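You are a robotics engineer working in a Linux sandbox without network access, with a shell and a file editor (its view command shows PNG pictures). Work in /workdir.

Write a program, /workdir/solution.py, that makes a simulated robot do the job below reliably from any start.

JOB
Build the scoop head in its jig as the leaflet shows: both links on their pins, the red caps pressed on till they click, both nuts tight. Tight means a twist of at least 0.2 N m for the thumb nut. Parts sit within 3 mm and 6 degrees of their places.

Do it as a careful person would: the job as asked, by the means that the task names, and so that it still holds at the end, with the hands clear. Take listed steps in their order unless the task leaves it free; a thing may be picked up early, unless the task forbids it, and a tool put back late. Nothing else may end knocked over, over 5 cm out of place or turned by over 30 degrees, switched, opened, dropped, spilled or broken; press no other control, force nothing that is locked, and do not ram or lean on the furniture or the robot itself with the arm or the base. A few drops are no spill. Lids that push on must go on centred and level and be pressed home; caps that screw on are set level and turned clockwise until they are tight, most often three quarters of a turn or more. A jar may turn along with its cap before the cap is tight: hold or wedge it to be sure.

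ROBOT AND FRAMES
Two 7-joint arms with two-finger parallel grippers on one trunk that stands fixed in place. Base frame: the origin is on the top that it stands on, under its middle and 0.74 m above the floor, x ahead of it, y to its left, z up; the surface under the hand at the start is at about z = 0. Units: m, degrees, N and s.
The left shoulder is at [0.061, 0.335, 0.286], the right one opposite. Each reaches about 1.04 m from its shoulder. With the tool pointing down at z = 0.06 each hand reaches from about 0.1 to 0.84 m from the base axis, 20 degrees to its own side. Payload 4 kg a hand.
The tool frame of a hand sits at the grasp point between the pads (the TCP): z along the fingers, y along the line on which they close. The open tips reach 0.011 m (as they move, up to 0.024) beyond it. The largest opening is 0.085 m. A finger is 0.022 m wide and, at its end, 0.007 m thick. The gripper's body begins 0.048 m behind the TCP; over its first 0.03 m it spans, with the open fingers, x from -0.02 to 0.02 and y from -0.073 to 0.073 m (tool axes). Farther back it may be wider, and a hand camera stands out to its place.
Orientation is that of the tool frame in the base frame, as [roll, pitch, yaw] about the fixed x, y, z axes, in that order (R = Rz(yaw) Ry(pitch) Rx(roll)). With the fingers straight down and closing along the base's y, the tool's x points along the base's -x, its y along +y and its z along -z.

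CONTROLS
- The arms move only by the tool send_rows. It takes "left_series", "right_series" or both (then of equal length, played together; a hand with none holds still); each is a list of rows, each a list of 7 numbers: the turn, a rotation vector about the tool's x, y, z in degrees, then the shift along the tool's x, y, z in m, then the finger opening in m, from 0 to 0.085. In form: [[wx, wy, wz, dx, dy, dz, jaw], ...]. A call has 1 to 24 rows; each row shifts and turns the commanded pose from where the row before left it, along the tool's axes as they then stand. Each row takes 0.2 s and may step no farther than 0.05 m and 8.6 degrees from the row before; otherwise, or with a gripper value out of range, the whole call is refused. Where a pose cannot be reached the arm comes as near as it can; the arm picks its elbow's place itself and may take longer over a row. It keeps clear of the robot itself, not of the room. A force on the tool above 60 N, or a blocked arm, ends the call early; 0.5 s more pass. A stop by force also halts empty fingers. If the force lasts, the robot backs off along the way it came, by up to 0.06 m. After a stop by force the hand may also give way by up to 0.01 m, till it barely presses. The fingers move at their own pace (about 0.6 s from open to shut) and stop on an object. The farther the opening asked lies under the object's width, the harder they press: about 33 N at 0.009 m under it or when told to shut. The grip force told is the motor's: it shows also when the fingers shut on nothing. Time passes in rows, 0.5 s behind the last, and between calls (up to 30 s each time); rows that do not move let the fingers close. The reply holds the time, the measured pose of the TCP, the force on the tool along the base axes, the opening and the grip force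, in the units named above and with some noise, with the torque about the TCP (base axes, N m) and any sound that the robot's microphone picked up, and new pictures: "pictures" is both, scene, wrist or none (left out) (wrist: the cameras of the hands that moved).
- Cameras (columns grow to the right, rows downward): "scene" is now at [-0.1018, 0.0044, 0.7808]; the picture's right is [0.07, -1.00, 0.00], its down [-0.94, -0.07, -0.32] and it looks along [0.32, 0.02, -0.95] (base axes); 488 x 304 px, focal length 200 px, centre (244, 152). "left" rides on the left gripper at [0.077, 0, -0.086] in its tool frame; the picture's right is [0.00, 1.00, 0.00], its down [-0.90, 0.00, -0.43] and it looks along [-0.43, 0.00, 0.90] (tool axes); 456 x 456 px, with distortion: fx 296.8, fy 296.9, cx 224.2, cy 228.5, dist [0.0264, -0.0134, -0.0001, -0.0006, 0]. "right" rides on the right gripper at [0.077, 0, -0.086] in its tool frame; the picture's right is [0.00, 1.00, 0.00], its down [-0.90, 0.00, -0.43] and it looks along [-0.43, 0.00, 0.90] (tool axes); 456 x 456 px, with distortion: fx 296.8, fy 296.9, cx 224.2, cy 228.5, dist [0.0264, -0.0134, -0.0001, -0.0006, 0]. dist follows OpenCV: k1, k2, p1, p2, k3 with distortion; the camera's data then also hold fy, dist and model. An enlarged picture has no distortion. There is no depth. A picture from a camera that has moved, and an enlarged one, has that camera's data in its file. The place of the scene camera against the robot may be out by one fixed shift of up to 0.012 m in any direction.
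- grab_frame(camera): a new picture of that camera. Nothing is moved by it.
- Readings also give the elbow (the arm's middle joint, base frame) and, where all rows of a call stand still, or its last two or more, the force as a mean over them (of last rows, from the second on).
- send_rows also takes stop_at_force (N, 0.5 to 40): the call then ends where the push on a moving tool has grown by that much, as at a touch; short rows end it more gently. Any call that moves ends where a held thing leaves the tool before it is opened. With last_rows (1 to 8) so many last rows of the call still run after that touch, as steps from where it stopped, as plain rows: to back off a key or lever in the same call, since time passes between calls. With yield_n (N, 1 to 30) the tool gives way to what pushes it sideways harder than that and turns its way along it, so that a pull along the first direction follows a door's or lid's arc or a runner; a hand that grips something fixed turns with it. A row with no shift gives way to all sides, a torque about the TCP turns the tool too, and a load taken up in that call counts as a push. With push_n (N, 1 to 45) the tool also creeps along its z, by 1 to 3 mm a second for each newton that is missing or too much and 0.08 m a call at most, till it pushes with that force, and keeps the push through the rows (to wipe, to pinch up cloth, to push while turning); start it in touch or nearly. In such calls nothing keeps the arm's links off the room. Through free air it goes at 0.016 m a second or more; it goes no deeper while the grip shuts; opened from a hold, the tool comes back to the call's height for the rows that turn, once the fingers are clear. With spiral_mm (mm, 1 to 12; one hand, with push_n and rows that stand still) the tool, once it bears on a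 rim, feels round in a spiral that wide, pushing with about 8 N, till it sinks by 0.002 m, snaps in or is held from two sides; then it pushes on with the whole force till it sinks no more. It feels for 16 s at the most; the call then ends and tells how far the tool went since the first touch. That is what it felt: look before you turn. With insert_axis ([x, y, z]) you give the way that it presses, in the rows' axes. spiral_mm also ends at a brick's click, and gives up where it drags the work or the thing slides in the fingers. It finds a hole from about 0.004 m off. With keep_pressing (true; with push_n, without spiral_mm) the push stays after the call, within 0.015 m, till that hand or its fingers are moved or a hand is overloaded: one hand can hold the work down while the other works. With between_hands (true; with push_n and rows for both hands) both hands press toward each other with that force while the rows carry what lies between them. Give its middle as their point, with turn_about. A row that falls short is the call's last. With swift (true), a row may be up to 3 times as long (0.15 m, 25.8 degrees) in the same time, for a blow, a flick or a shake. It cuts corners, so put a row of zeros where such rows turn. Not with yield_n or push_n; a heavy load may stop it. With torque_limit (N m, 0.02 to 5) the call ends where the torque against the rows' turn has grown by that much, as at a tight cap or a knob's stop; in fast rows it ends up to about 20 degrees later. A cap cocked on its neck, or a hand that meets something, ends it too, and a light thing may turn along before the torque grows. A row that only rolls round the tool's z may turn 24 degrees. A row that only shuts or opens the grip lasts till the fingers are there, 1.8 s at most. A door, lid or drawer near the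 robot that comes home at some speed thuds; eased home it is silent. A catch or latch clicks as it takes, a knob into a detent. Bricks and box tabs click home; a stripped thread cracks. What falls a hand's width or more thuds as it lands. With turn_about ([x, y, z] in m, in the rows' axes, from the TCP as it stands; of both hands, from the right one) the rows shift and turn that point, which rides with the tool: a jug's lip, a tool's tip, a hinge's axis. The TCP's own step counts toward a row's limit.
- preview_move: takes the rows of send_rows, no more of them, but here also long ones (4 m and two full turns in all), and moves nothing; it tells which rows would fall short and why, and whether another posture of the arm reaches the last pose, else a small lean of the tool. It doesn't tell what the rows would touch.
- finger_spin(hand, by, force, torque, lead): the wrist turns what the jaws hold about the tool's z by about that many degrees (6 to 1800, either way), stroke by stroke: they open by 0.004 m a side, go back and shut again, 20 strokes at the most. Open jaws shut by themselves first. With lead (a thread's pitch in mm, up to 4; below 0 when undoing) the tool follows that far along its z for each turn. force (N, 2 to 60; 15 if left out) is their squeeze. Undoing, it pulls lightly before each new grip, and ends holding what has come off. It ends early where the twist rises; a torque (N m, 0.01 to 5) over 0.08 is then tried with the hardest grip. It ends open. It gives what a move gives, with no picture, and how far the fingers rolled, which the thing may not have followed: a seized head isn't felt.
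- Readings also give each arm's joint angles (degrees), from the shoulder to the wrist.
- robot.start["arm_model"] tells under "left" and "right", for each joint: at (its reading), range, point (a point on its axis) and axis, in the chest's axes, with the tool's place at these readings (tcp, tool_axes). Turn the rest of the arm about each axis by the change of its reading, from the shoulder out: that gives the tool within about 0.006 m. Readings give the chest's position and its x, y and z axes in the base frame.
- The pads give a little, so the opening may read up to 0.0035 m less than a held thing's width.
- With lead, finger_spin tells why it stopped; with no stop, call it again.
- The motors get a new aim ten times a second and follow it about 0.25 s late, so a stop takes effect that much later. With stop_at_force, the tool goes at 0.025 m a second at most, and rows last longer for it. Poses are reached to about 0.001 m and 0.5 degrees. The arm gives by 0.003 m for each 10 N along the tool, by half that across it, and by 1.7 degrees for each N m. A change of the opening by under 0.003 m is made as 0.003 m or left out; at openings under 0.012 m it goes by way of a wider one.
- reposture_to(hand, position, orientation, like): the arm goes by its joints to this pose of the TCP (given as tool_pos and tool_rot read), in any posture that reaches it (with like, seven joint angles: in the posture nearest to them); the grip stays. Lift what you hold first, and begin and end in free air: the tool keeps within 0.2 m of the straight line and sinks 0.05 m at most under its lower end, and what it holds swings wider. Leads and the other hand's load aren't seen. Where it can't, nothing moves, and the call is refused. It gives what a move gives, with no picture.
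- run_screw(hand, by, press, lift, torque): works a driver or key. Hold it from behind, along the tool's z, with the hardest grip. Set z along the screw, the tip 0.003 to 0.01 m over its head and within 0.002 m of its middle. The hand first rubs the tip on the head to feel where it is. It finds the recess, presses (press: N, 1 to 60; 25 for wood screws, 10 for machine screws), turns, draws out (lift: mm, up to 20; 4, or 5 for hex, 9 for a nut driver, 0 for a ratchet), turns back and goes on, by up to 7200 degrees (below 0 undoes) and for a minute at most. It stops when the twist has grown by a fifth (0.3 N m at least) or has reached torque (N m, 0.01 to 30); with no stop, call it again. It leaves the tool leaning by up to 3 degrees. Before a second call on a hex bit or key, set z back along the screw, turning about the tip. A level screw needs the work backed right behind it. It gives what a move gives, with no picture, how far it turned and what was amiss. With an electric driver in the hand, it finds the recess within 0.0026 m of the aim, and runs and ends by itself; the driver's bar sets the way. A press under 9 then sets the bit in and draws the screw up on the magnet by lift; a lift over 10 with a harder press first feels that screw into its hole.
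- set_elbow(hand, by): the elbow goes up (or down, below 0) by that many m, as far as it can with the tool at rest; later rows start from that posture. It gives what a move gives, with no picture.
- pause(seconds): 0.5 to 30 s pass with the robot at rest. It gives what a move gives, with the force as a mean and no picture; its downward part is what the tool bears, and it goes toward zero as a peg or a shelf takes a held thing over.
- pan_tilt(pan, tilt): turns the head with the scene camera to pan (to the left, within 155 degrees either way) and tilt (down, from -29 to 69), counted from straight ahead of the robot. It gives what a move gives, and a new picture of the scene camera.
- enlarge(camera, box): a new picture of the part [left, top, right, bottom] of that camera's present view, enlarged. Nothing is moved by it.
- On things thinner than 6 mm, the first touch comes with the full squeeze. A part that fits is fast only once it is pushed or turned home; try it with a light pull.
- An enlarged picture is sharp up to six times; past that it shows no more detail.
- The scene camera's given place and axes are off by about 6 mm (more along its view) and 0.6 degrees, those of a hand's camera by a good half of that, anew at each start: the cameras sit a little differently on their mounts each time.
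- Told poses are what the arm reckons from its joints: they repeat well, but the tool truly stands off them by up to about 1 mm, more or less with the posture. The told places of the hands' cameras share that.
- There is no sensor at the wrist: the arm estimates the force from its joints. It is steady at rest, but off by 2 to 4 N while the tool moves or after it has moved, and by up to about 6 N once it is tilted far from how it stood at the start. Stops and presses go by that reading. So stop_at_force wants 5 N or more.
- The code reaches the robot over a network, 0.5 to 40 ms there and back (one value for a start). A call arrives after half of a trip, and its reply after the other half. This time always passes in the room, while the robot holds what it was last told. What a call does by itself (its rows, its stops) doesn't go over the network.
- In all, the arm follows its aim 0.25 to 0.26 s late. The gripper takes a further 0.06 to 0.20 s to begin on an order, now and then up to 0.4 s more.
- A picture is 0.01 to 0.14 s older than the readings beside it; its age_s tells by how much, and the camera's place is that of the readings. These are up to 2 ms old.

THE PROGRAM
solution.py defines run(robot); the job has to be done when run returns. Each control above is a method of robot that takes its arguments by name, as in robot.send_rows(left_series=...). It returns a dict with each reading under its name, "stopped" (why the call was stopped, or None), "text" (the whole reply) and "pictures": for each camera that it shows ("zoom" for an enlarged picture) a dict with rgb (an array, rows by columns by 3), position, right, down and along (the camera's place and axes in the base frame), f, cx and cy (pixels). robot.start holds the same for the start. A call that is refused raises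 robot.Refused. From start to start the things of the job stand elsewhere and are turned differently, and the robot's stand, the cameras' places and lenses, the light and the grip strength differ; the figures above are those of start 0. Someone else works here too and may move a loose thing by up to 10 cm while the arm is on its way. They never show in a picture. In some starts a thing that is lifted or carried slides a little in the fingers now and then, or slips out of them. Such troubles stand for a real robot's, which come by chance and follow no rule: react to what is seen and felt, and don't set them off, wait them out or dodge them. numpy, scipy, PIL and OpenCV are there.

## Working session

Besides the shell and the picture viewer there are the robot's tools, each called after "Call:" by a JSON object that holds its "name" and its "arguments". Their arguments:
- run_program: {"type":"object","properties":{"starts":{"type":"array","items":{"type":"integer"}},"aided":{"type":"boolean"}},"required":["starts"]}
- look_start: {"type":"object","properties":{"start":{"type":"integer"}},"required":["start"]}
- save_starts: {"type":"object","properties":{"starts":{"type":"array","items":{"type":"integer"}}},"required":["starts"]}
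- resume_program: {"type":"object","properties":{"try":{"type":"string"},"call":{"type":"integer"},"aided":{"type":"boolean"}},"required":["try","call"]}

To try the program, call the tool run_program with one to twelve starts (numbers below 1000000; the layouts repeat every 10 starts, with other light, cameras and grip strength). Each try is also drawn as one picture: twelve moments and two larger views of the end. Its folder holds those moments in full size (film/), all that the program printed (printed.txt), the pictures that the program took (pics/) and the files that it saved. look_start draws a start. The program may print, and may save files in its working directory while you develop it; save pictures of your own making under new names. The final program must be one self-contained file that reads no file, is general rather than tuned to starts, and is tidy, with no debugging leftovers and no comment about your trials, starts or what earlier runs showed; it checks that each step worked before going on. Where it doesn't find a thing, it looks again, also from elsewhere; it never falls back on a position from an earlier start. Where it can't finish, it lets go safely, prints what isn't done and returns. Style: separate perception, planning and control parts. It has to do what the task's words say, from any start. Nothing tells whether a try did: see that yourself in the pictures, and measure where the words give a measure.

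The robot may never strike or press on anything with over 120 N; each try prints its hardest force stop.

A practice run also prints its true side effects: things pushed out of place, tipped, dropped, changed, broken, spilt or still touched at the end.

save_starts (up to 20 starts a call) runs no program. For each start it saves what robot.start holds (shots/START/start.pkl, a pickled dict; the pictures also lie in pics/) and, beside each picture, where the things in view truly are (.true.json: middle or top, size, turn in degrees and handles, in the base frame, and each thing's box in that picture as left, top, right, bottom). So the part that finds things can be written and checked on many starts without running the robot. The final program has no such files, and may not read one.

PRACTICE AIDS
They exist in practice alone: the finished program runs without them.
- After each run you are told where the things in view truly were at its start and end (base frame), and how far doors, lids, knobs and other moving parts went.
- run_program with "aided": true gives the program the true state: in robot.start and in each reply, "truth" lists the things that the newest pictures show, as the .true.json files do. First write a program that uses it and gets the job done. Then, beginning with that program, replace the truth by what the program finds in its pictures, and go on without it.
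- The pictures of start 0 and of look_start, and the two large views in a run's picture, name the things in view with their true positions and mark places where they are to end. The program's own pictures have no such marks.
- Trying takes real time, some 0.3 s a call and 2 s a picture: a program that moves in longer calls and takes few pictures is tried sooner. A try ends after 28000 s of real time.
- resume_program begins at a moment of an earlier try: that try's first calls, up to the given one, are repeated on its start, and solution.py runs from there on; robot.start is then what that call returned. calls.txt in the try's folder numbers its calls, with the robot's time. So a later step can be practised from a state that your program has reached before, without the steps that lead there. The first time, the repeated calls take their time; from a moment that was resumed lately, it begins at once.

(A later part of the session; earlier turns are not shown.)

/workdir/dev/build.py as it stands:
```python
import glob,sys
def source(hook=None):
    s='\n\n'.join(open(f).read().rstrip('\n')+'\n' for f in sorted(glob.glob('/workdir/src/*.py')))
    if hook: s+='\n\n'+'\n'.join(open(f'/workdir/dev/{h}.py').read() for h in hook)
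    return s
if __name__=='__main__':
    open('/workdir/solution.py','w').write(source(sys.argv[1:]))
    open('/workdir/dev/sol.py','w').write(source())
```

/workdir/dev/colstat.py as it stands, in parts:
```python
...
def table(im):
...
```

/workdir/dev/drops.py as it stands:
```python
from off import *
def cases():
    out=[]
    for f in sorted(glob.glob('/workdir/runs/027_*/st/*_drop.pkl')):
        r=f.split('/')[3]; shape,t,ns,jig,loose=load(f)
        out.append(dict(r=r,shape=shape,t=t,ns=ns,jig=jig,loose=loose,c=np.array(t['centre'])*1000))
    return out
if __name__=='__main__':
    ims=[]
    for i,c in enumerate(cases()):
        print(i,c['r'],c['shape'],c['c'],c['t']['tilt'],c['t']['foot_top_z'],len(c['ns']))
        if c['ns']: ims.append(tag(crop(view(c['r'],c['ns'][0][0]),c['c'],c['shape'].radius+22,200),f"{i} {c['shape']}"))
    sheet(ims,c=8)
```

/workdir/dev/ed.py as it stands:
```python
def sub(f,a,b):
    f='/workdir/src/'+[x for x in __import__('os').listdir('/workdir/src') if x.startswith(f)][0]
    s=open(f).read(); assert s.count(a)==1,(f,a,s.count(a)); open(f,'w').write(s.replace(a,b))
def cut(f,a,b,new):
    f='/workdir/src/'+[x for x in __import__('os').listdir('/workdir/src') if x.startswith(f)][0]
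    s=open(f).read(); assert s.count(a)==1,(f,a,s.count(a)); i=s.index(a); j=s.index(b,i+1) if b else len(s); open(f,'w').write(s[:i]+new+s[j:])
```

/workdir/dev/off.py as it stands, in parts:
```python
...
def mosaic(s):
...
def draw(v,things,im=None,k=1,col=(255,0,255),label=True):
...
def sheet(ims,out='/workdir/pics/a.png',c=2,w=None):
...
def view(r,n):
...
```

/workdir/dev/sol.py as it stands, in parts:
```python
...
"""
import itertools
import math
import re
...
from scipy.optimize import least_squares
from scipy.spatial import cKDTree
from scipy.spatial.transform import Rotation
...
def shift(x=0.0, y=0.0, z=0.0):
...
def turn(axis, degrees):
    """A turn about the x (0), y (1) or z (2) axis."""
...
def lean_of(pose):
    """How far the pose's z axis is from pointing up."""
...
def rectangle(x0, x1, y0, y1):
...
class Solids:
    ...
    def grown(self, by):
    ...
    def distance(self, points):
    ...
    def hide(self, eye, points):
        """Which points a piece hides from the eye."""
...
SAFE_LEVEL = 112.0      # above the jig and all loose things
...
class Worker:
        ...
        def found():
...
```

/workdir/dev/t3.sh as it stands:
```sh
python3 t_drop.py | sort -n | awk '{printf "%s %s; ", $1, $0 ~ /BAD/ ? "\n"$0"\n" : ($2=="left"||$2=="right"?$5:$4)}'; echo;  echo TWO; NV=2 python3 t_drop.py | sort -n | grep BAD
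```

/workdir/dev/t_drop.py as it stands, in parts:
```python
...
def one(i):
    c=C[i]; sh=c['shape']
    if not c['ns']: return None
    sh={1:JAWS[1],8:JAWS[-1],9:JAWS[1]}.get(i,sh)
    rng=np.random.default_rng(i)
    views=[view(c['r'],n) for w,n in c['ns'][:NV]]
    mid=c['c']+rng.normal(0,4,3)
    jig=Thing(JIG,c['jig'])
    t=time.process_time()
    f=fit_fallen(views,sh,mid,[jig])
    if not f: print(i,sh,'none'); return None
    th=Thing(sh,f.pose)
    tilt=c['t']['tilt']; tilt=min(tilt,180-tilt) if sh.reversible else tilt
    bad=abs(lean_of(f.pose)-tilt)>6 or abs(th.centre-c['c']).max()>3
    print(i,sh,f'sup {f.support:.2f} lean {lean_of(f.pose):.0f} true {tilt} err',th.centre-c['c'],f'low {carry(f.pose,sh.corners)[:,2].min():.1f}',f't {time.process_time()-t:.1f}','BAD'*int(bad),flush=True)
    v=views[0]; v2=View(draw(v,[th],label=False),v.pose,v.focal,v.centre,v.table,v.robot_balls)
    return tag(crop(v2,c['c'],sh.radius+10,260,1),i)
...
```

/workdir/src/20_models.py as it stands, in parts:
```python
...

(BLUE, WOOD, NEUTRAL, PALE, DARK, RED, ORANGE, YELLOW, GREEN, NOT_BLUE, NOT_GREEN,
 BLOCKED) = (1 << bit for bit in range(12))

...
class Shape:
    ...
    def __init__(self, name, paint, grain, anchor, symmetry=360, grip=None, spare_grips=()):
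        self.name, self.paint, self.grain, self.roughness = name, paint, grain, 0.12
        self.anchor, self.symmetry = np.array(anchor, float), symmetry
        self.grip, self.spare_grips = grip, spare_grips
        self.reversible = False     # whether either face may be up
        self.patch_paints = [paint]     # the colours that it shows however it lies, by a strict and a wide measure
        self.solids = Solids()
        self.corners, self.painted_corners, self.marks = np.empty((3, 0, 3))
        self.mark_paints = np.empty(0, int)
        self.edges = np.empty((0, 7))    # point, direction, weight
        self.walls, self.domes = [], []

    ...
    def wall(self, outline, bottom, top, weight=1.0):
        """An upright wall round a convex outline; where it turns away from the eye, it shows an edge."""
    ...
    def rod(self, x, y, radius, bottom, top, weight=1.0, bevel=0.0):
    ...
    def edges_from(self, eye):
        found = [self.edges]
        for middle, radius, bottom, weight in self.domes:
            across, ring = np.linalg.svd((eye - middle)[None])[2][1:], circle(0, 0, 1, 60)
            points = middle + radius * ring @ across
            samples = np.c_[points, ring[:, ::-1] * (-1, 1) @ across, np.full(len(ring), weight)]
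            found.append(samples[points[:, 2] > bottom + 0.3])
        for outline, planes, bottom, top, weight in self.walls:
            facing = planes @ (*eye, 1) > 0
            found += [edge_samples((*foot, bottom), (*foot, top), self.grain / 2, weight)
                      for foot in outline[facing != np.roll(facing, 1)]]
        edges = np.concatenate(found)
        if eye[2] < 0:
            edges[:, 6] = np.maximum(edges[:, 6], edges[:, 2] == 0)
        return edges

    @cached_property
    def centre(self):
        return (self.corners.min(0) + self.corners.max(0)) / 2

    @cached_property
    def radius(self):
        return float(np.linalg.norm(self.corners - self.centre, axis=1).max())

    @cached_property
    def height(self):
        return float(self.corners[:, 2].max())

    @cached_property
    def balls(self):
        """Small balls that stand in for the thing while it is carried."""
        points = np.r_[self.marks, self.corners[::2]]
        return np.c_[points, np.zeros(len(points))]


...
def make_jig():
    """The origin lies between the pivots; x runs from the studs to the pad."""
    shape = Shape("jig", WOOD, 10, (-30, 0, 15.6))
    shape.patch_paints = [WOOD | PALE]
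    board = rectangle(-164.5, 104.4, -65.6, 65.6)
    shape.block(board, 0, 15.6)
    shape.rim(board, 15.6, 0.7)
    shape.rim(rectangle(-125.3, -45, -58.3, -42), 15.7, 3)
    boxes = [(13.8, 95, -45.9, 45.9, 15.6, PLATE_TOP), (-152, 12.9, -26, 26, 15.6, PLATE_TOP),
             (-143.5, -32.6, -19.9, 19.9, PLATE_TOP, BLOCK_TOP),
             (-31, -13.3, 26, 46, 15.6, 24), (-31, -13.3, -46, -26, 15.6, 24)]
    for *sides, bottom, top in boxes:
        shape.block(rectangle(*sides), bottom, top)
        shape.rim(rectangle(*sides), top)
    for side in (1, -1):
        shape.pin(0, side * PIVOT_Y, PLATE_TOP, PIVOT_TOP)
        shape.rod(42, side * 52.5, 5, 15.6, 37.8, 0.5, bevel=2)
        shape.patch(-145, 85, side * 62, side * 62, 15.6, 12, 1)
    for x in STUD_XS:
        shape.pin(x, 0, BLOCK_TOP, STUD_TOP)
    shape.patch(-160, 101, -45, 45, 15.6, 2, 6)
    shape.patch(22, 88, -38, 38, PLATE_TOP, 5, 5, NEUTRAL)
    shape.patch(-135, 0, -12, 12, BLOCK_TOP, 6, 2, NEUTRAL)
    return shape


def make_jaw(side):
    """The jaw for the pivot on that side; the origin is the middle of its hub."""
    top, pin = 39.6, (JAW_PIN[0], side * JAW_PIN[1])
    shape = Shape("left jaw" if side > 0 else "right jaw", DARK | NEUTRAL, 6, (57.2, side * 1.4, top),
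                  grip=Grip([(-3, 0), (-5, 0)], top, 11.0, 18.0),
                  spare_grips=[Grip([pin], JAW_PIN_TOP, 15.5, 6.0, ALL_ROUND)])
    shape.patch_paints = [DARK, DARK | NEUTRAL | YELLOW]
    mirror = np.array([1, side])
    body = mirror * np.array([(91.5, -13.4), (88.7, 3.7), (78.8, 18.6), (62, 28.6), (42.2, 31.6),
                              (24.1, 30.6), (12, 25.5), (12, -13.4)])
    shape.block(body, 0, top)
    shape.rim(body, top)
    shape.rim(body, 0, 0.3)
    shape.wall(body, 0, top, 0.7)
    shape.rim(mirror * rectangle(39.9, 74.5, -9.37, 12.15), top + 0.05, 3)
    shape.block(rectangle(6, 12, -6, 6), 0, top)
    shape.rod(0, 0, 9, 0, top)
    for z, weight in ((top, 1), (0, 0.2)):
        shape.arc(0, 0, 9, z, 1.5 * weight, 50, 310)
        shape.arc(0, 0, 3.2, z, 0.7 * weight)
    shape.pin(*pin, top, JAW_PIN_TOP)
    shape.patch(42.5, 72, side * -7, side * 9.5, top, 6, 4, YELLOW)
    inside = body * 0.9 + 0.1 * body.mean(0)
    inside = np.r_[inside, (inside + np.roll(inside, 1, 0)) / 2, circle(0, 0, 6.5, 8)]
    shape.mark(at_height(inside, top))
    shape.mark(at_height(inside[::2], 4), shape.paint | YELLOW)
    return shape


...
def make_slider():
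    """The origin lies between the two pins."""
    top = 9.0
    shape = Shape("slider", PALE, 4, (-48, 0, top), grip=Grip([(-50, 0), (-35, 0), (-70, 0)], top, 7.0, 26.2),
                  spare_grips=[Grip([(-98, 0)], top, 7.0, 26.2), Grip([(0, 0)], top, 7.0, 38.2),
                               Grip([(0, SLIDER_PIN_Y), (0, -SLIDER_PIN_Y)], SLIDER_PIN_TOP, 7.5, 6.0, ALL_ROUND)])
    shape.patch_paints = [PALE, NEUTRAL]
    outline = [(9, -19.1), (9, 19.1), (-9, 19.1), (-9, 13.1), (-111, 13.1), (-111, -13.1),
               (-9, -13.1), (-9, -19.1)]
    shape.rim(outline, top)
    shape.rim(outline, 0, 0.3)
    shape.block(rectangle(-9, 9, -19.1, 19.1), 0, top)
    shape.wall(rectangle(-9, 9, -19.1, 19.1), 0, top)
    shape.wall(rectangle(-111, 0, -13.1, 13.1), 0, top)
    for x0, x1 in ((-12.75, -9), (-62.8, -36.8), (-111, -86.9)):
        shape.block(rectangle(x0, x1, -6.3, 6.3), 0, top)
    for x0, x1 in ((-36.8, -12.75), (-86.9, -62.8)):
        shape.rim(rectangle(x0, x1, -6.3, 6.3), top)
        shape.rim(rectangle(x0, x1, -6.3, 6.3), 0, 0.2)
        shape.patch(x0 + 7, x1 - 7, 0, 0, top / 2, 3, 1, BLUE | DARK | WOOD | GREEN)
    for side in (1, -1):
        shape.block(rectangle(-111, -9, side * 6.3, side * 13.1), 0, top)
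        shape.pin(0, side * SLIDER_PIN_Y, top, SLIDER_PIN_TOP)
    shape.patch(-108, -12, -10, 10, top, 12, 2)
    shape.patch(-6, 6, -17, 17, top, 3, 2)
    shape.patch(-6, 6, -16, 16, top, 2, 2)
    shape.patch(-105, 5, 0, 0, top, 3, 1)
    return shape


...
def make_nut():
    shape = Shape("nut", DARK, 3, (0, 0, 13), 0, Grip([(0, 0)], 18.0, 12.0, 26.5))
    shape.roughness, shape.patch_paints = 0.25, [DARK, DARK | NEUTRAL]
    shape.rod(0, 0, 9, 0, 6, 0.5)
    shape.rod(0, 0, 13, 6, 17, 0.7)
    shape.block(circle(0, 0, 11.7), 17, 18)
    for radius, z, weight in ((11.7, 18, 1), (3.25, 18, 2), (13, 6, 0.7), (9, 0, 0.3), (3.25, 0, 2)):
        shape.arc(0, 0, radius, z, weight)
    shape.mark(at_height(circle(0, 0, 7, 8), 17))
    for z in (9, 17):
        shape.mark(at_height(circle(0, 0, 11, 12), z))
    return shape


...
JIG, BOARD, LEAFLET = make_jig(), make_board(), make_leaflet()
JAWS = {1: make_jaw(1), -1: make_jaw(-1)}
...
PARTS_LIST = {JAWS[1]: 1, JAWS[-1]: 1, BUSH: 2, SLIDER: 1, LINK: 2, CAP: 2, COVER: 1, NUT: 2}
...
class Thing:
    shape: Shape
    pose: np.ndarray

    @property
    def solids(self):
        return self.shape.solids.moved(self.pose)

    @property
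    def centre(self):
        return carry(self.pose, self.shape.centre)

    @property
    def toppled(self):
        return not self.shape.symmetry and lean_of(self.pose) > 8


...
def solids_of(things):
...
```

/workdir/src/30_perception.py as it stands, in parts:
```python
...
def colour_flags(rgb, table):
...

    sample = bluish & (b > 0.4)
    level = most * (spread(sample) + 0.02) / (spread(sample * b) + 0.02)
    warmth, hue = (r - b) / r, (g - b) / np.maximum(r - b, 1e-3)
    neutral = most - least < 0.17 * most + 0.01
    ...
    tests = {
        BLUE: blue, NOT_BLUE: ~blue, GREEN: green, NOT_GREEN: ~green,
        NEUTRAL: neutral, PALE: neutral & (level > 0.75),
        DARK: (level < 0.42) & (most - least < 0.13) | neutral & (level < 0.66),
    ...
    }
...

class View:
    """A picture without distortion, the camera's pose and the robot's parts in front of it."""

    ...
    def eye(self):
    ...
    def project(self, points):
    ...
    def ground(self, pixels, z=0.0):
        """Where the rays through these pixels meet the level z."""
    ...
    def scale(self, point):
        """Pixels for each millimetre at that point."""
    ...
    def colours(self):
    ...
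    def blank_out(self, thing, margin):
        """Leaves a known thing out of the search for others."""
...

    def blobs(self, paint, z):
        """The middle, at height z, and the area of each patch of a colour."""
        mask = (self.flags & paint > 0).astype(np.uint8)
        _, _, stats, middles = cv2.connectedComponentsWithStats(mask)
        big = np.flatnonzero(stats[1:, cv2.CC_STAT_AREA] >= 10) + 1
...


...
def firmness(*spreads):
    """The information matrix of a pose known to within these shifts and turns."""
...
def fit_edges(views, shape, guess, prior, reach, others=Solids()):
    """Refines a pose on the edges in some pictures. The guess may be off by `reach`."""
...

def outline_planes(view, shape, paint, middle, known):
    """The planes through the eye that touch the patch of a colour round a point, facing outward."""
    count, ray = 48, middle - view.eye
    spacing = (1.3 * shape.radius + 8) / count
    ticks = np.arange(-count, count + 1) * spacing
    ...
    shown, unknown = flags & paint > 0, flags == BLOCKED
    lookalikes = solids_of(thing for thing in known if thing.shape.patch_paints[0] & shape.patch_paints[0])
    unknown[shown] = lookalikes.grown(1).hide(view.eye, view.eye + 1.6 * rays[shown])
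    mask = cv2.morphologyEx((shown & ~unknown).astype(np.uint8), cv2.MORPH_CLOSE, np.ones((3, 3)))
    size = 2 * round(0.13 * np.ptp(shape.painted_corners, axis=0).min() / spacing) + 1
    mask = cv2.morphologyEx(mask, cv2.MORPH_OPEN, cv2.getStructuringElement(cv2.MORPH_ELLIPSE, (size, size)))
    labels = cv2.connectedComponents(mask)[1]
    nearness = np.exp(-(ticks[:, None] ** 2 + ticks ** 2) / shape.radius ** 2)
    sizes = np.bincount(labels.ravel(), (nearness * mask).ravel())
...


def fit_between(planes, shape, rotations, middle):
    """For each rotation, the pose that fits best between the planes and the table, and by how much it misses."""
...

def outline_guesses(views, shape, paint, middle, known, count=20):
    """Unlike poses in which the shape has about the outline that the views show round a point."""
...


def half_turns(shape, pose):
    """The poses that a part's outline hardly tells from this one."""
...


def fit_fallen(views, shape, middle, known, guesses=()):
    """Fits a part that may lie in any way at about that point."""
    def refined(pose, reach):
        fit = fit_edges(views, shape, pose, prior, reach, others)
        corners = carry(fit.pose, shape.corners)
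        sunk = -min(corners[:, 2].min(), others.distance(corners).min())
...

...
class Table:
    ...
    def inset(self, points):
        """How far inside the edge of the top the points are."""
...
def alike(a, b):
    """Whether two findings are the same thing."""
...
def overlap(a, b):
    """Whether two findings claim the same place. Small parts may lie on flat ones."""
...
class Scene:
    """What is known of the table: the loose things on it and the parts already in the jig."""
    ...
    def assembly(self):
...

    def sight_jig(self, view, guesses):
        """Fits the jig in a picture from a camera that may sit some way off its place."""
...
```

```bash
cd /workdir/dev; sed -i 's/sh={1:JAWS\[1\],8:JAWS\[-1\],9:JAWS\[1\]}/sh={1:JAWS[1],8:JAWS[-1]}/' t_drop.py; cat > _t.py <<'EOF'
from drops import *
C=cases(); ims=[]
for i in (16,7,30):
    c=C[i]; sh=c['shape']; jig=Thing(JIG,c['jig'])
    mid=c['c']+np.random.default_rng(i).normal(0,4,3)
    views=[view(c['r'],n) for w,n in c['ns'][:3]]
    prior=firmness(3, 3, 3, 8, 8, 8 if sh.symmetry else 0.1)
    R=[]
    for paint in sh.patch_paints:
        for k,g in enumerate(outline_guesses(views,sh,paint,mid,[jig],60)):
            f=fit_edges(views,sh,g,prior,2+sh.radius/15); f2=fit_edges(views,sh,f.pose,prior,1.5)
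            R.append((round(f2.support,2),round(f.support,2),k,round(lean_of(f2.pose)),np.round(Thing(sh,f2.pose).centre-c['c'],1),f2.pose))
    R.sort(key=lambda r:-r[0]); print(i)
    for r in R[:9]: print('  ',r[:5])
    good=[r for r in R if abs(r[3]-c['t']['tilt'])<8 and abs(r[4]).max()<4]
    print('  true',[r[:5] for r in good[:4]])
    if good:
        for v in views: ims+=[draw(v,[Thing(sh,good[0][5])],label=False,k=1)]
sheet(ims,c=3,w=480)
EOF
python3 _t.py
```

```text
16
   (0.76, 0.69, 9, 90, array([0.8, 9.3, 0.2]))
   (0.76, 0.68, 0, 90, array([0.8, 9.3, 0.2]))
   (0.66, 0.61, 8, 90, array([ 0.6,  0.6, -0.2]))
   (0.66, 0.6, 1, 90, array([ 0.6,  0.6, -0.2]))
   (0.66, 0.53, 17, 90, array([0.4, 0.8, 0.4]))
   (0.61, 0.51, 10, 90, array([1.5, 9.3, 0.1]))
   (0.56, 0.55, 6, 69, array([ 0.6, -4.9,  1.1]))
   (0.54, 0.56, 2, 73, array([ 0.3, -4.1,  0.6]))
   (0.48, 0.46, 7, 111, array([ 0.9,  3.2, -1.8]))
  true [(0.66, 0.61, 8, 90, array([ 0.6,  0.6, -0.2])), (0.66, 0.6, 1, 90, array([ 0.6,  0.6, -0.2])), (0.66, 0.53, 17, 90, array([0.4, 0.8, 0.4])), (0.44, 0.35, 11, 87, array([1.3, 0.1, 0.6]))]
7
   (0.78, 0.77, 20, 4, array([ 0.1, -0.5, -0.6]))
   (0.78, 0.77, 20, 4, array([ 0.1, -0.5, -0.6]))
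   (0.77, 0.75, 14, 3, array([-0.3, -0.6, -0.5]))
   (0.77, 0.76, 14, 3, array([-0.3, -0.6, -0.5]))
   (0.75, 0.72, 4, 4, array([-0.3, -0.6, -0.6]))
   (0.74, 0.73, 3, 4, array([-0.3, -0.6, -0.6]))
   (0.69, 0.69, 2, 179, array([-0.2, -0.1,  0. ]))
   (0.69, 0.7, 4, 179, array([-0.2, -0.1, -0.1]))
   (0.68, 0.67, 1, 179, array([-0.1, -0.2, -0. ]))
  true [(0.69, 0.69, 2, 179, array([-0.2, -0.1,  0. ])), (0.69, 0.7, 4, 179, array([-0.2, -0.1, -0.1])), (0.68, 0.67, 1, 179, array([-0.1, -0.2, -0. ])), (0.68, 0.7, 0, 179, array([-0.2, -0.1, -0. ]))]
30
   (0.86, 0.72, 39, 90, array([ 0.2,  0.1, -0.4]))
   (0.71, 0.7, 3, 95, array([-10.1,  12.8,  -0.9]))
   (0.71, 0.72, 8, 95, array([-10.3,  12.8,   0.5]))
   (0.7, 0.66, 16, 95, array([-7.7, 13.9, -0.7]))
   (0.7, 0.69, 0, 95, array([-7.9, 13.8, -1. ]))
   (0.7, 0.69, 11, 95, array([-7.7, 13.9, -0.7]))
   (0.7, 0.66, 48, 95, array([-9.9, 13.3,  4.1]))
   (0.68, 0.69, 1, 95, array([-2.2, 18.4, 17.7]))
   (0.68, 0.67, 3, 95, array([-1.4, 17.4,  3.7]))
  true [(0.86, 0.72, 39, 90, array([ 0.2,  0.1, -0.4])), (0.56, 0.56, 29, 85, array([ 1. , -1.5, -0.4])), (0.56, 0.6, 2, 85, array([ 1. , -1.5, -0.5])), (0.54, 0.61, 2, 85, array([ 0.8, -1.7, -0.5]))]
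```

View /workdir/pics/a.png

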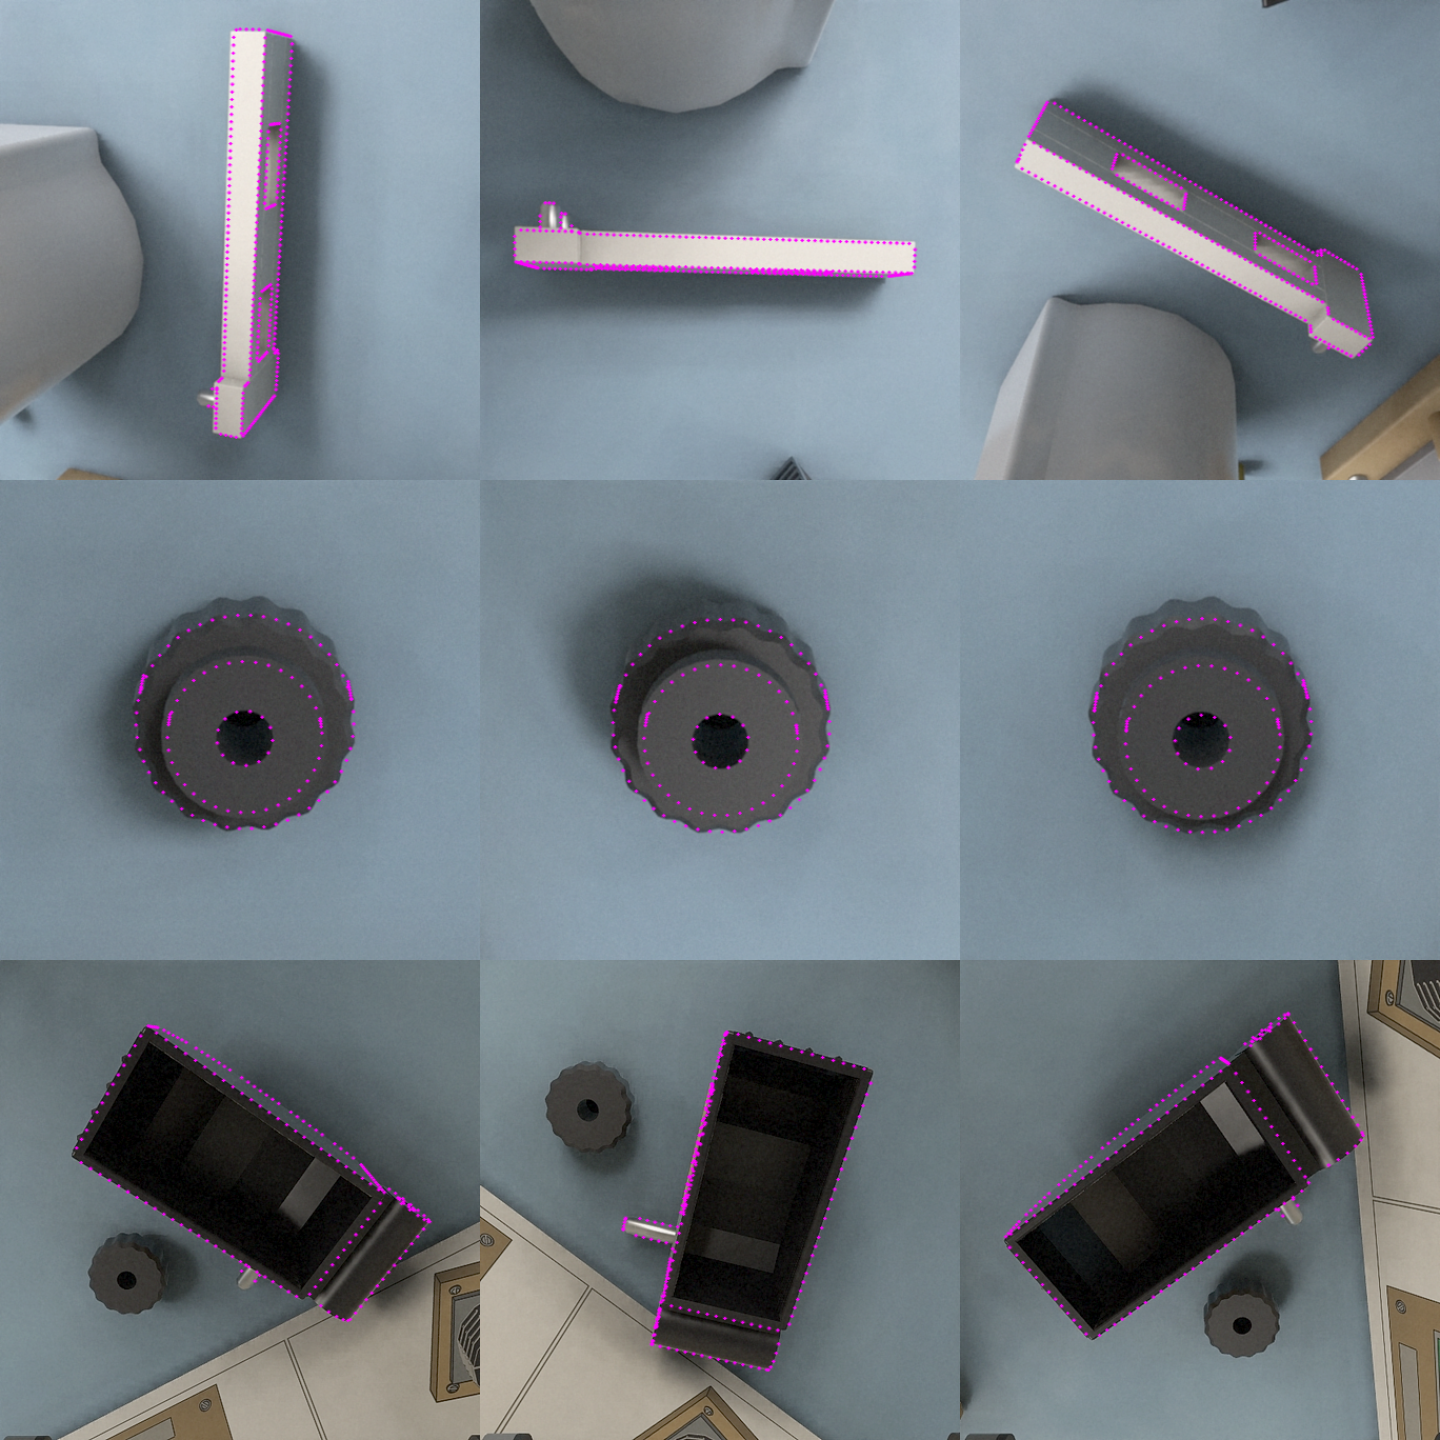

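```bash
cd /workdir/dev; cat > _e.py <<'EOF'
from ed import *
sub('20','''        edges = np.concatenate(found)
        if eye[2] < 0:
            edges[:, 6] = np.maximum(edges[:, 6], edges[:, 2] == 0)
        return edges
''','''        edges = np.concatenate(found)
        edges[:, 6] = np.where(self.even, 1.0, edges[:, 6])
        return edges[edges[:, 6] > 0]

    @cached_property
    def fallen(self):
        """The shape as it is sought when any side may be up: all edges count alike and may be a little off."""
        shape = copy.copy(self)
        shape.even, shape.roughness = True, 0.3
        return shape

    @cached_property
    def rests(self):
        """The rotations in which it lies still on a table."""
        faces, downs = ConvexHull(self.corners).equations, []
        for face in faces[np.argsort(-faces @ (*self.centre, 1))]:
            foot = self.centre - face[:3] * (face @ (*self.centre, 1))
            down = face[:3] if self.symmetry else np.array([math.hypot(*face[:2]), 0, face[2]])
            if (faces @ (*foot, 1)).max() < 1 and all(down @ other < 0.99 for other in downs):
                downs.append(down)
        return [(turn(1, 180 - math.degrees(math.acos(np.clip(z, -1, 1))))
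                 @ turn(2, -math.degrees(math.atan2(y, x))))[:3, :3] for x, y, z in downs]
''')
sub('20','''        self.reversible = False     # whether either face may be up
''','''        self.reversible = False     # whether either face may be up
        self.even = False           # whether all edges count alike
''')
sub('10','import itertools\n','import copy\nimport itertools\n')
sub('10','import cKDTree','import ConvexHull, cKDTree')
sub('20','''    for z, weight in ((top, 1), (0, 0.2)):''','''    for z, weight in ((top, 1), (0, 0)):''')
sub('20','''-6.3, 6.3), 0, 0.2)''','''-6.3, 6.3), 0, 0)''')
sub('20','''    shape.wall(rectangle(-9, 9, -19.1, 19.1), 0, top)
    shape.wall(rectangle(-111, 0, -13.1, 13.1), 0, top)
''','''    shape.wall(rectangle(-9, 9, -19.1, 19.1), 0, top, 0.5)
    shape.wall(rectangle(-111, 0, -13.1, 13.1), 0, top, 0.5)
''')
sub('20','''(13, 6, 0.7), (9, 0, 0.3), (3.25, 0, 2)):''','''(12.8, 17, 0), (13, 6, 0.7), (9.4, 0, 0.3), (3.25, 0, 2)):''')
sub('20','''    shape.rod(0, 0, 9, 0, 6, 0.5)''','''    shape.rod(0, 0, 9.4, 0, 6, 0.5)''')
cut('30','def outline_guesses(','def half_turns(','''def outline_guesses(views, shape, paint, middle, known):
    """Unlike poses in which the shape has about the outline that the views show round a point."""
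    def best_of(rotations, count, nudges):
        misses = fit_between(planes, shape, rotations, middle)[1]
        for _ in range(count):
            best = rotations[misses.argmin()]
            misses[(rotations * best).sum(1)[:, 0 if shape.symmetry else 2:].min(1) > 0.92] = np.inf
            for size in (5, 2):
                nearby = Rotation.from_rotvec(size * nudges, degrees=True).as_matrix() @ best
                poses, errors = fit_between(planes, shape, nearby, middle)
                best = nearby[errors.argmin()]
            yield poses[errors.argmin()]

    planes = np.concatenate([outline_planes(view, shape, paint, middle, known) for view in views])
    if len(planes) < 6:
        return
    angles = itertools.product(range(0, 360, 15), range(0, 91 if shape.reversible else 181, 15),
                               range(0, shape.symmetry or 1, 15))
    nudges = np.array(list(itertools.product((0, -1, 1), repeat=3)))
    yield from best_of(Rotation.from_euler("ZYZ", list(angles), degrees=True).as_matrix(), 16, nudges)
    for rest in shape.rests:
        yield from best_of(np.array([turn(2, yaw)[:3, :3] @ rest for yaw in range(0, 360, 10)]), 2, nudges[:3])


''')
sub('30','fit = fit_edges(views, shape, pose, prior, reach, others)\n        corners','fit = fit_edges(views, shape.fallen, pose, prior, reach, others)\n        corners')
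EOF
python3 _e.py && python3 build.py && python3 - <<'EOF'
from off import *
for s in PARTS_LIST:
    print(s,[(round(lean_of(np.r_[np.c_[r,[0,0,0]],[[0,0,0,1]]])),np.round(r[2],2)) for r in s.rests])
EOF
bash t3.sh
```

```text
left jaw [(151, array([-0. ,  0.5, -0.9])), (90, array([-0.1, -1. ,  0. ])), (90, array([ 0.1, -1. ,  0. ])), (90, array([-0.,  1.,  0.])), (167, array([-0.2,  0.1, -1. ])), (164, array([-0.3, -0.1, -1. ])), (158, array([-0.3, -0.2, -0.9])), (119, array([-0.1, -0.9, -0.5])), (146, array([-0.3, -0.5, -0.8])), (0, array([0., 0., 1.])), (90, array([1. , 0.2, 0. ]))]
right jaw [(151, array([-0. , -0.5, -0.9])), (90, array([-0.1,  1. ,  0. ])), (90, array([0.1, 1. , 0. ])), (90, array([-0., -1.,  0.])), (167, array([-0.2, -0.1, -1. ])), (164, array([-0.3,  0.1, -1. ])), (158, array([-0.3,  0.2, -0.9])), (119, array([-0.1,  0.9, -0.5])), (146, array([-0.3,  0.5, -0.8])), (0, array([0., 0., 1.])), (90, array([ 1. , -0.2,  0. ]))]
bush [(90, array([-1.,  0.,  0.])), (0, array([0., 0., 1.])), (180, array([-0.,  0., -1.]))]
slider [(175, array([ 0.1, -0. , -1. ])), (0, array([0., 0., 1.])), (90, array([0.1, 1. , 0. ])), (90, array([ 0.1, -1. ,  0. ])), (90, array([ 1., -0.,  0.])), (90, array([-1.,  0.,  0.]))]
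link [(0, array([0., 0., 1.])), (180, array([ 0., -0., -1.])), (90, array([-0., -1.,  0.])), (90, array([-0.,  1.,  0.]))]
cap [(90, array([-1.,  0.,  0.])), (158, array([-0.4,  0. , -0.9])), (148, array([-0.5,  0. , -0.8])), (0, array([0., 0., 1.])), (180, array([-0.,  0., -1.]))]
cover [(0, array([0., 0., 1.])), (180, array([-0.,  0., -1.])), (90, array([-0., -1.,  0.])), (90, array([-0.,  1.,  0.])), (90, array([-1.,  0.,  0.])), (90, array([ 1., -0.,  0.]))]
nut [(180, array([-0.,  0., -1.])), (0, array([0., 0., 1.])), (60, array([-0.9,  0. ,  0.5])), (90, array([-1.,  0.,  0.]))]
0 0.84; 1 0.84; 2 0.94; 3 0.96; 5 0.84; 6 0.99; 7 0.90; 8 0.98; 9 0.97; 10 0.99; 11 0.87; 12 0.97; 13 0.99; 14 0.95; 15 0.96; 16 0.76; 17 0.98; 18 0.80; 19 1.00; 20 0.99; 21 0.98; 22 0.83; 23 0.93; 24 0.94; 25 
25 link sup 0.37 lean 79 true 80 err [  3.2 -20.9  17.1] low -4.3 t 0.9 BAD
; 26 0.93; 27 1.00; 28 0.98; 29 0.72; 30 0.79; 31 0.98; 32 0.98; 33 1.00; 34 0.86; 35 0.99; 36 0.69; 37 1.00; 
TWO
11 nut sup 0.81 lean 7 true 0 err [ 1.2 -0.9 -1.4] low -2.4 t 1.2 BAD
23 right jaw sup 0.77 lean 9 true 0 err [-0.7 -2.4 -1.3] low -4.4 t 2.3 BAD
25 link sup 0.49 lean 83 true 80 err [  3.4 -19.4  23.2] low 0.1 t 0.6 BAD
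```

```bash
cd /workdir/dev; cat > _e.py <<'EOF'
from ed import *
sub('20','''    shape: Shape
    pose: np.ndarray

    @property
    def solids''','''    shape: Shape
    pose: np.ndarray
    sure: bool = False      # whether close views have shown how it lies

    @property
    def solids''')
sub('20','return not self.shape.symmetry and lean_of(self.pose) > 8','return lean_of(self.pose) > 8')
sub('20','''    shape.patch_paints = [WOOD | PALE]
''','')
sub('20','''    shape.patch_paints = [PALE, NEUTRAL]
''','''    shape.patch_paints = [WHITE, PALE, NEUTRAL]
''')
sub('20','''(BLUE, WOOD, NEUTRAL, PALE, DARK, RED, ORANGE, YELLOW, GREEN, NOT_BLUE, NOT_GREEN,
 BLOCKED) = (1 << bit for bit in range(12))''','''(BLUE, WOOD, NEUTRAL, PALE, WHITE, DARK, RED, ORANGE, YELLOW, GREEN, NOT_BLUE,
 BLOCKED) = (1 << bit for bit in range(12))''')
sub('30','''GREEN: green, NOT_GREEN: ~green,
        NEUTRAL: neutral, PALE: neutral & (level > 0.75),''','''GREEN: green,
        NEUTRAL: neutral, PALE: neutral & (level > 0.75), WHITE: neutral & (level > 1.1),''')
sub('20','''    @cached_property
    def height(self):''','''    @cached_property
    def sizes(self):
        """Its thickness, width and length."""
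        return np.sort(np.ptp(self.painted_corners, axis=0))

    @cached_property
    def height(self):''')
sub('30','''    size = 2 * round(0.13 * np.ptp(shape.painted_corners, axis=0).min() / spacing) + 1
    mask = cv2.morphologyEx(mask, cv2.MORPH_OPEN, cv2.getStructuringElement(cv2.MORPH_ELLIPSE, (size, size)))
    labels = cv2.connectedComponents(mask)[1]
''','''    size = round(0.26 * shape.sizes[0] / spacing)
    mask = without_lines(mask, size)
    labels = cv2.connectedComponents(mask)[1]
''')
sub('30','''    mask = cv2.morphologyEx((shown & ~unknown).astype(np.uint8), cv2.MORPH_CLOSE, np.ones((3, 3)))
''','''    mask = cv2.morphologyEx((shown & ~unknown).astype(np.uint8), cv2.MORPH_CLOSE, np.ones((3, 3)))
''')
sub('30','''class View:''','''def without_lines(mask, width):
    """The mask, less all that is thinner than this many pixels."""
    brush = cv2.getStructuringElement(cv2.MORPH_ELLIPSE, (int(width) | 1,) * 2)
    return cv2.morphologyEx(mask.astype(np.uint8), cv2.MORPH_OPEN, brush)


class View:''')
sub('30','''    def blobs(self, paint, z):
        """The middle, at height z, and the area of each patch of a colour."""
        mask = (self.flags & paint > 0).astype(np.uint8)
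''','''    def blobs(self, paint, z, thinnest=0.0):
        """The middle, at height z, and the area of each patch of a colour."""
        mask = without_lines(self.flags & paint > 0, thinnest * self.scale(self.ground(self.size / 2)[0]))
''')
sub('30','''    spacing = (1.3 * shape.radius + 8) / count''','''    spacing = (1.2 * shape.radius + 20) / count''')
sub('30','''    lookalikes = solids_of(thing for thing in known if thing.shape.patch_paints[0] & shape.patch_paints[0])
    unknown[shown] = lookalikes.grown(1).hide(view.eye, view.eye + 1.6 * rays[shown])
''','''    unknown[shown] = solids_of(lookalikes(shape, known)).grown(1).hide(view.eye, view.eye + 1.6 * rays[shown])
''')
sub('30','''def outline_planes(''','''def lookalikes(shape, things):
    """The things that have the shape's colour."""
    return [thing for thing in things if thing.shape.patch_paints[0] == shape.patch_paints[0]]


def outline_planes(''')
sub('30','''    def sight_jig(''','''    def surroundings(self, part):
        """What is known to stand about a part."""
        return self.assembly() + [thing for thing in self.loose if thing is not part and thing.shape is not BOARD
                                  and not alike(thing, part) and (thing.sure or not overlap(thing, part))]

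    def suspects(self, view, shape):
        """What may be a fallen part of this kind, on the table or on the jig; the likeliest first."""
        known = self.assembly() + [thing for thing in self.loose if thing.sure or thing.shape.radius > shape.radius]
        view.flags = view.colours.copy()
        for thing in lookalikes(shape, known) + [self.leaflet] * bool(self.leaflet):
            view.blank_out(thing, 1.5)
        (thickness, width, length), ground, found = shape.sizes, solids_of(known), []
        for paint in shape.patch_paints[:2]:
            for point, area in view.blobs(paint, thickness / 2, thickness / 4):
                ray = np.linspace(view.ground(view.project(point), SAFE_LEVEL)[0], point, 50)
                point = ray[np.argmax(np.r_[ground.distance(ray[1:] - (0, 0, 2)) < 0, True])]
                if (0.2 * thickness < area / length < 1.8 * width and self.table.inset(point) > 0
                        and not any(alike(Thing(shape, shift(*point - shape.centre)), other)
                                    for other in self.decoys + [thing for _, thing in found])):
                    fit = fit_fallen([view], shape, point, known)
                    found.append((fit.support, Thing(shape, fit.pose)))
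        self.debug = found
        return [thing for support, thing in sorted(found, key=lambda item: -item[0]) if support > 0.55]

    def sight_jig(''')
EOF
python3 _e.py; grep -n NOT_GREEN ../src/*; python3 build.py; bash t3.sh; cat > t_sus.py <<'EOF'
import os; os.environ['OMP_NUM_THREADS']='1'; os.environ['OPENBLAS_NUM_THREADS']='1'
from drops import *
C=cases()
def one(i):
    c=C[i]; sh=c['shape']
    sh={1:JAWS[1],8:JAWS[-1]}.get(i,sh)
    st,ov=mosaic(int(c['r'][-2:])); sc=Scene(ov); sc.jig=Thing(JIG,c['jig'])
    out=[]
    for w,n in c['ns'][:2]:
        v=view(c['r'],w); t=time.process_time(); sc.loose=[Thing(s,p) for s,p in c['loose'] if math.dist(Thing(s,p).centre,c['c'])>40]
        sc.suspects(v,sh)
        out.append(' '.join(f'{"*" if math.dist(x.centre[:2],c["c"][:2])<15+sh.radius/3 else ""}{s:.2f}' +(f'({math.dist(x.centre,c["c"]):.0f})' if math.dist(x.centre[:2],c["c"][:2])<15+sh.radius/3 else '') for s,x in sorted(sc.debug,key=lambda x:-x[0]))+f' t{time.process_time()-t:.0f}')
    print(i,sh,' | '.join(out),flush=True)
if __name__=='__main__':
    from multiprocessing import Pool
    with Pool(2) as p: p.map(one,range(len(C)),1)
EOF
python3 t_sus.py | sort -n
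```

```text
0 0.84; 1 0.84; 2 0.94; 3 0.96; 5 0.85; 6 0.99; 7 0.90; 8 0.98; 9 0.97; 10 0.99; 11 0.86; 12 0.97; 13 1.00; 14 0.95; 15 0.96; 16 0.84; 17 0.98; 18 0.80; 19 1.00; 20 0.99; 21 0.98; 22 0.83; 23 0.94; 24 0.94; 25 
25 link sup 0.40 lean 65 true 80 err [  1.1 -22.3  22.3] low 1.3 t 1.0 BAD
; 26 0.93; 27 1.00; 28 0.98; 29 0.72; 30 0.88; 31 0.98; 32 0.98; 33 1.00; 34 0.87; 35 0.99; 36 0.68; 37 1.00; 
TWO
9 right jaw sup 0.59 lean 90 true 90 err [-11.5 -12.8  -0.9] low -1.8 t 2.1 BAD
11 nut sup 0.82 lean 8 true 0 err [ 1.3 -1.1 -1. ] low -2.3 t 1.2 BAD
25 link sup 0.43 lean 81 true 80 err [  3.8 -29.5  28.8] low 5.8 t 0.7 BAD
0 left jaw *0.93(2) 0.58 0.43 t3 | *0.87(17) *0.86(2) 0.67 t2
1 left jaw *0.85(2) *0.85(2) 0.84 0.66 t3 | *0.91(1) 0.00 0.00 t1
2 slider *0.99(2) 0.63 0.00 0.00 0.00 0.00 t2 | *1.00(0) 0.59 0.00 0.00 t2
3 link *0.97(5) 0.79 t1 | *0.70(15) t0
4 nut 
5 cover *0.97(0) t0 | *0.97(2) t0
6 bush *0.96(19) t0 | *0.87(7) t0
7 nut *0.83(1) 0.82 0.65 0.41 0.00 t1 | 0.83 *0.76(1) 0.44 t1
8 right jaw *0.91(1) 0.37 0.35 t2 | *0.89(1) *0.87(1) t2
9 right jaw 1.00 *0.70(21) 0.68 t2 | 0.84 *0.56(17) t2
10 link *1.00(20) t0 | *1.00(5) t0
11 nut *0.90(3) 0.60 0.46 0.40 0.00 0.00 0.00 t2 | *0.93(2) 0.93 0.34 0.00 t1
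12 cap *0.93(1) t0 | *0.94(6) t0
13 bush *0.87(3) t0 | *0.87(3) t0
14 left jaw *0.89(1) t1 | *0.94(1) 0.86 0.57 t2
15 right jaw *0.88(1) 0.57 0.40 t2 | *0.90(2) 0.84 0.55 t2
16 slider *0.85(8) 0.75 0.37 0.00 t3 | *0.88(21) *0.86(42) 0.77 0.53 t5
17 link *0.95(2) 0.93 t1 | *0.87(3) t0
18 nut 0.62 0.56 0.39 0.00 t1 | 0.79 0.51 0.17 -0.06 t1
19 cover *0.98(1) t0 | *0.99(1) t0
20 cap *0.90(2) t0 | *0.90(4) t0
21 bush *0.80(7) t0 | *0.78(7) t0
22 left jaw *0.93(2) 0.00 t1 | *0.95(2) *0.95(2) t1
23 right jaw *0.96(2) t1 | *1.00(2) 0.52 t2
24 slider *0.99(2) 0.80 t2 | *0.90(2) 0.14 t2
25 link *0.82(30) t0 | *0.60(35) t0
26 nut 0.91 0.84 *0.75(3) 0.64 0.00 0.00 0.00 t2 | *0.92(1) 0.87 0.87 t1
27 cap *0.83(5) 0.83 t1 | 0.88 *0.85(5) t1
28 bush *0.71(8) t0 | *0.97(2) 0.86 t0
29 nut *0.93(2) 0.00 t1 | *0.94(2) t1
30 left jaw *0.91(2) 0.81 t1 | *0.98(1) 0.59 0.00 t1
31 right jaw *0.99(1) 0.95 0.72 0.56 0.44 0.41 t5 | *0.93(2) 0.80 0.52 0.00 0.00 t2
32 slider *1.00(1) t1 | *1.00(1) 0.00 0.00 0.00 t1
33 link *0.91(9) t0 | *0.76(19) *0.67(15) t1
34 nut 0.78 0.72 0.66 0.64 0.27 0.00 0.00 t1 | 0.77 0.77 0.77 0.41 t1
35 cover *0.88(2) 0.85 t1 | *0.89(1) t0
36 cap *0.84(3) t0 | *0.72(3) t0
37 bush 0.81 *0.77(2) t0 | *0.90(5) t0
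```

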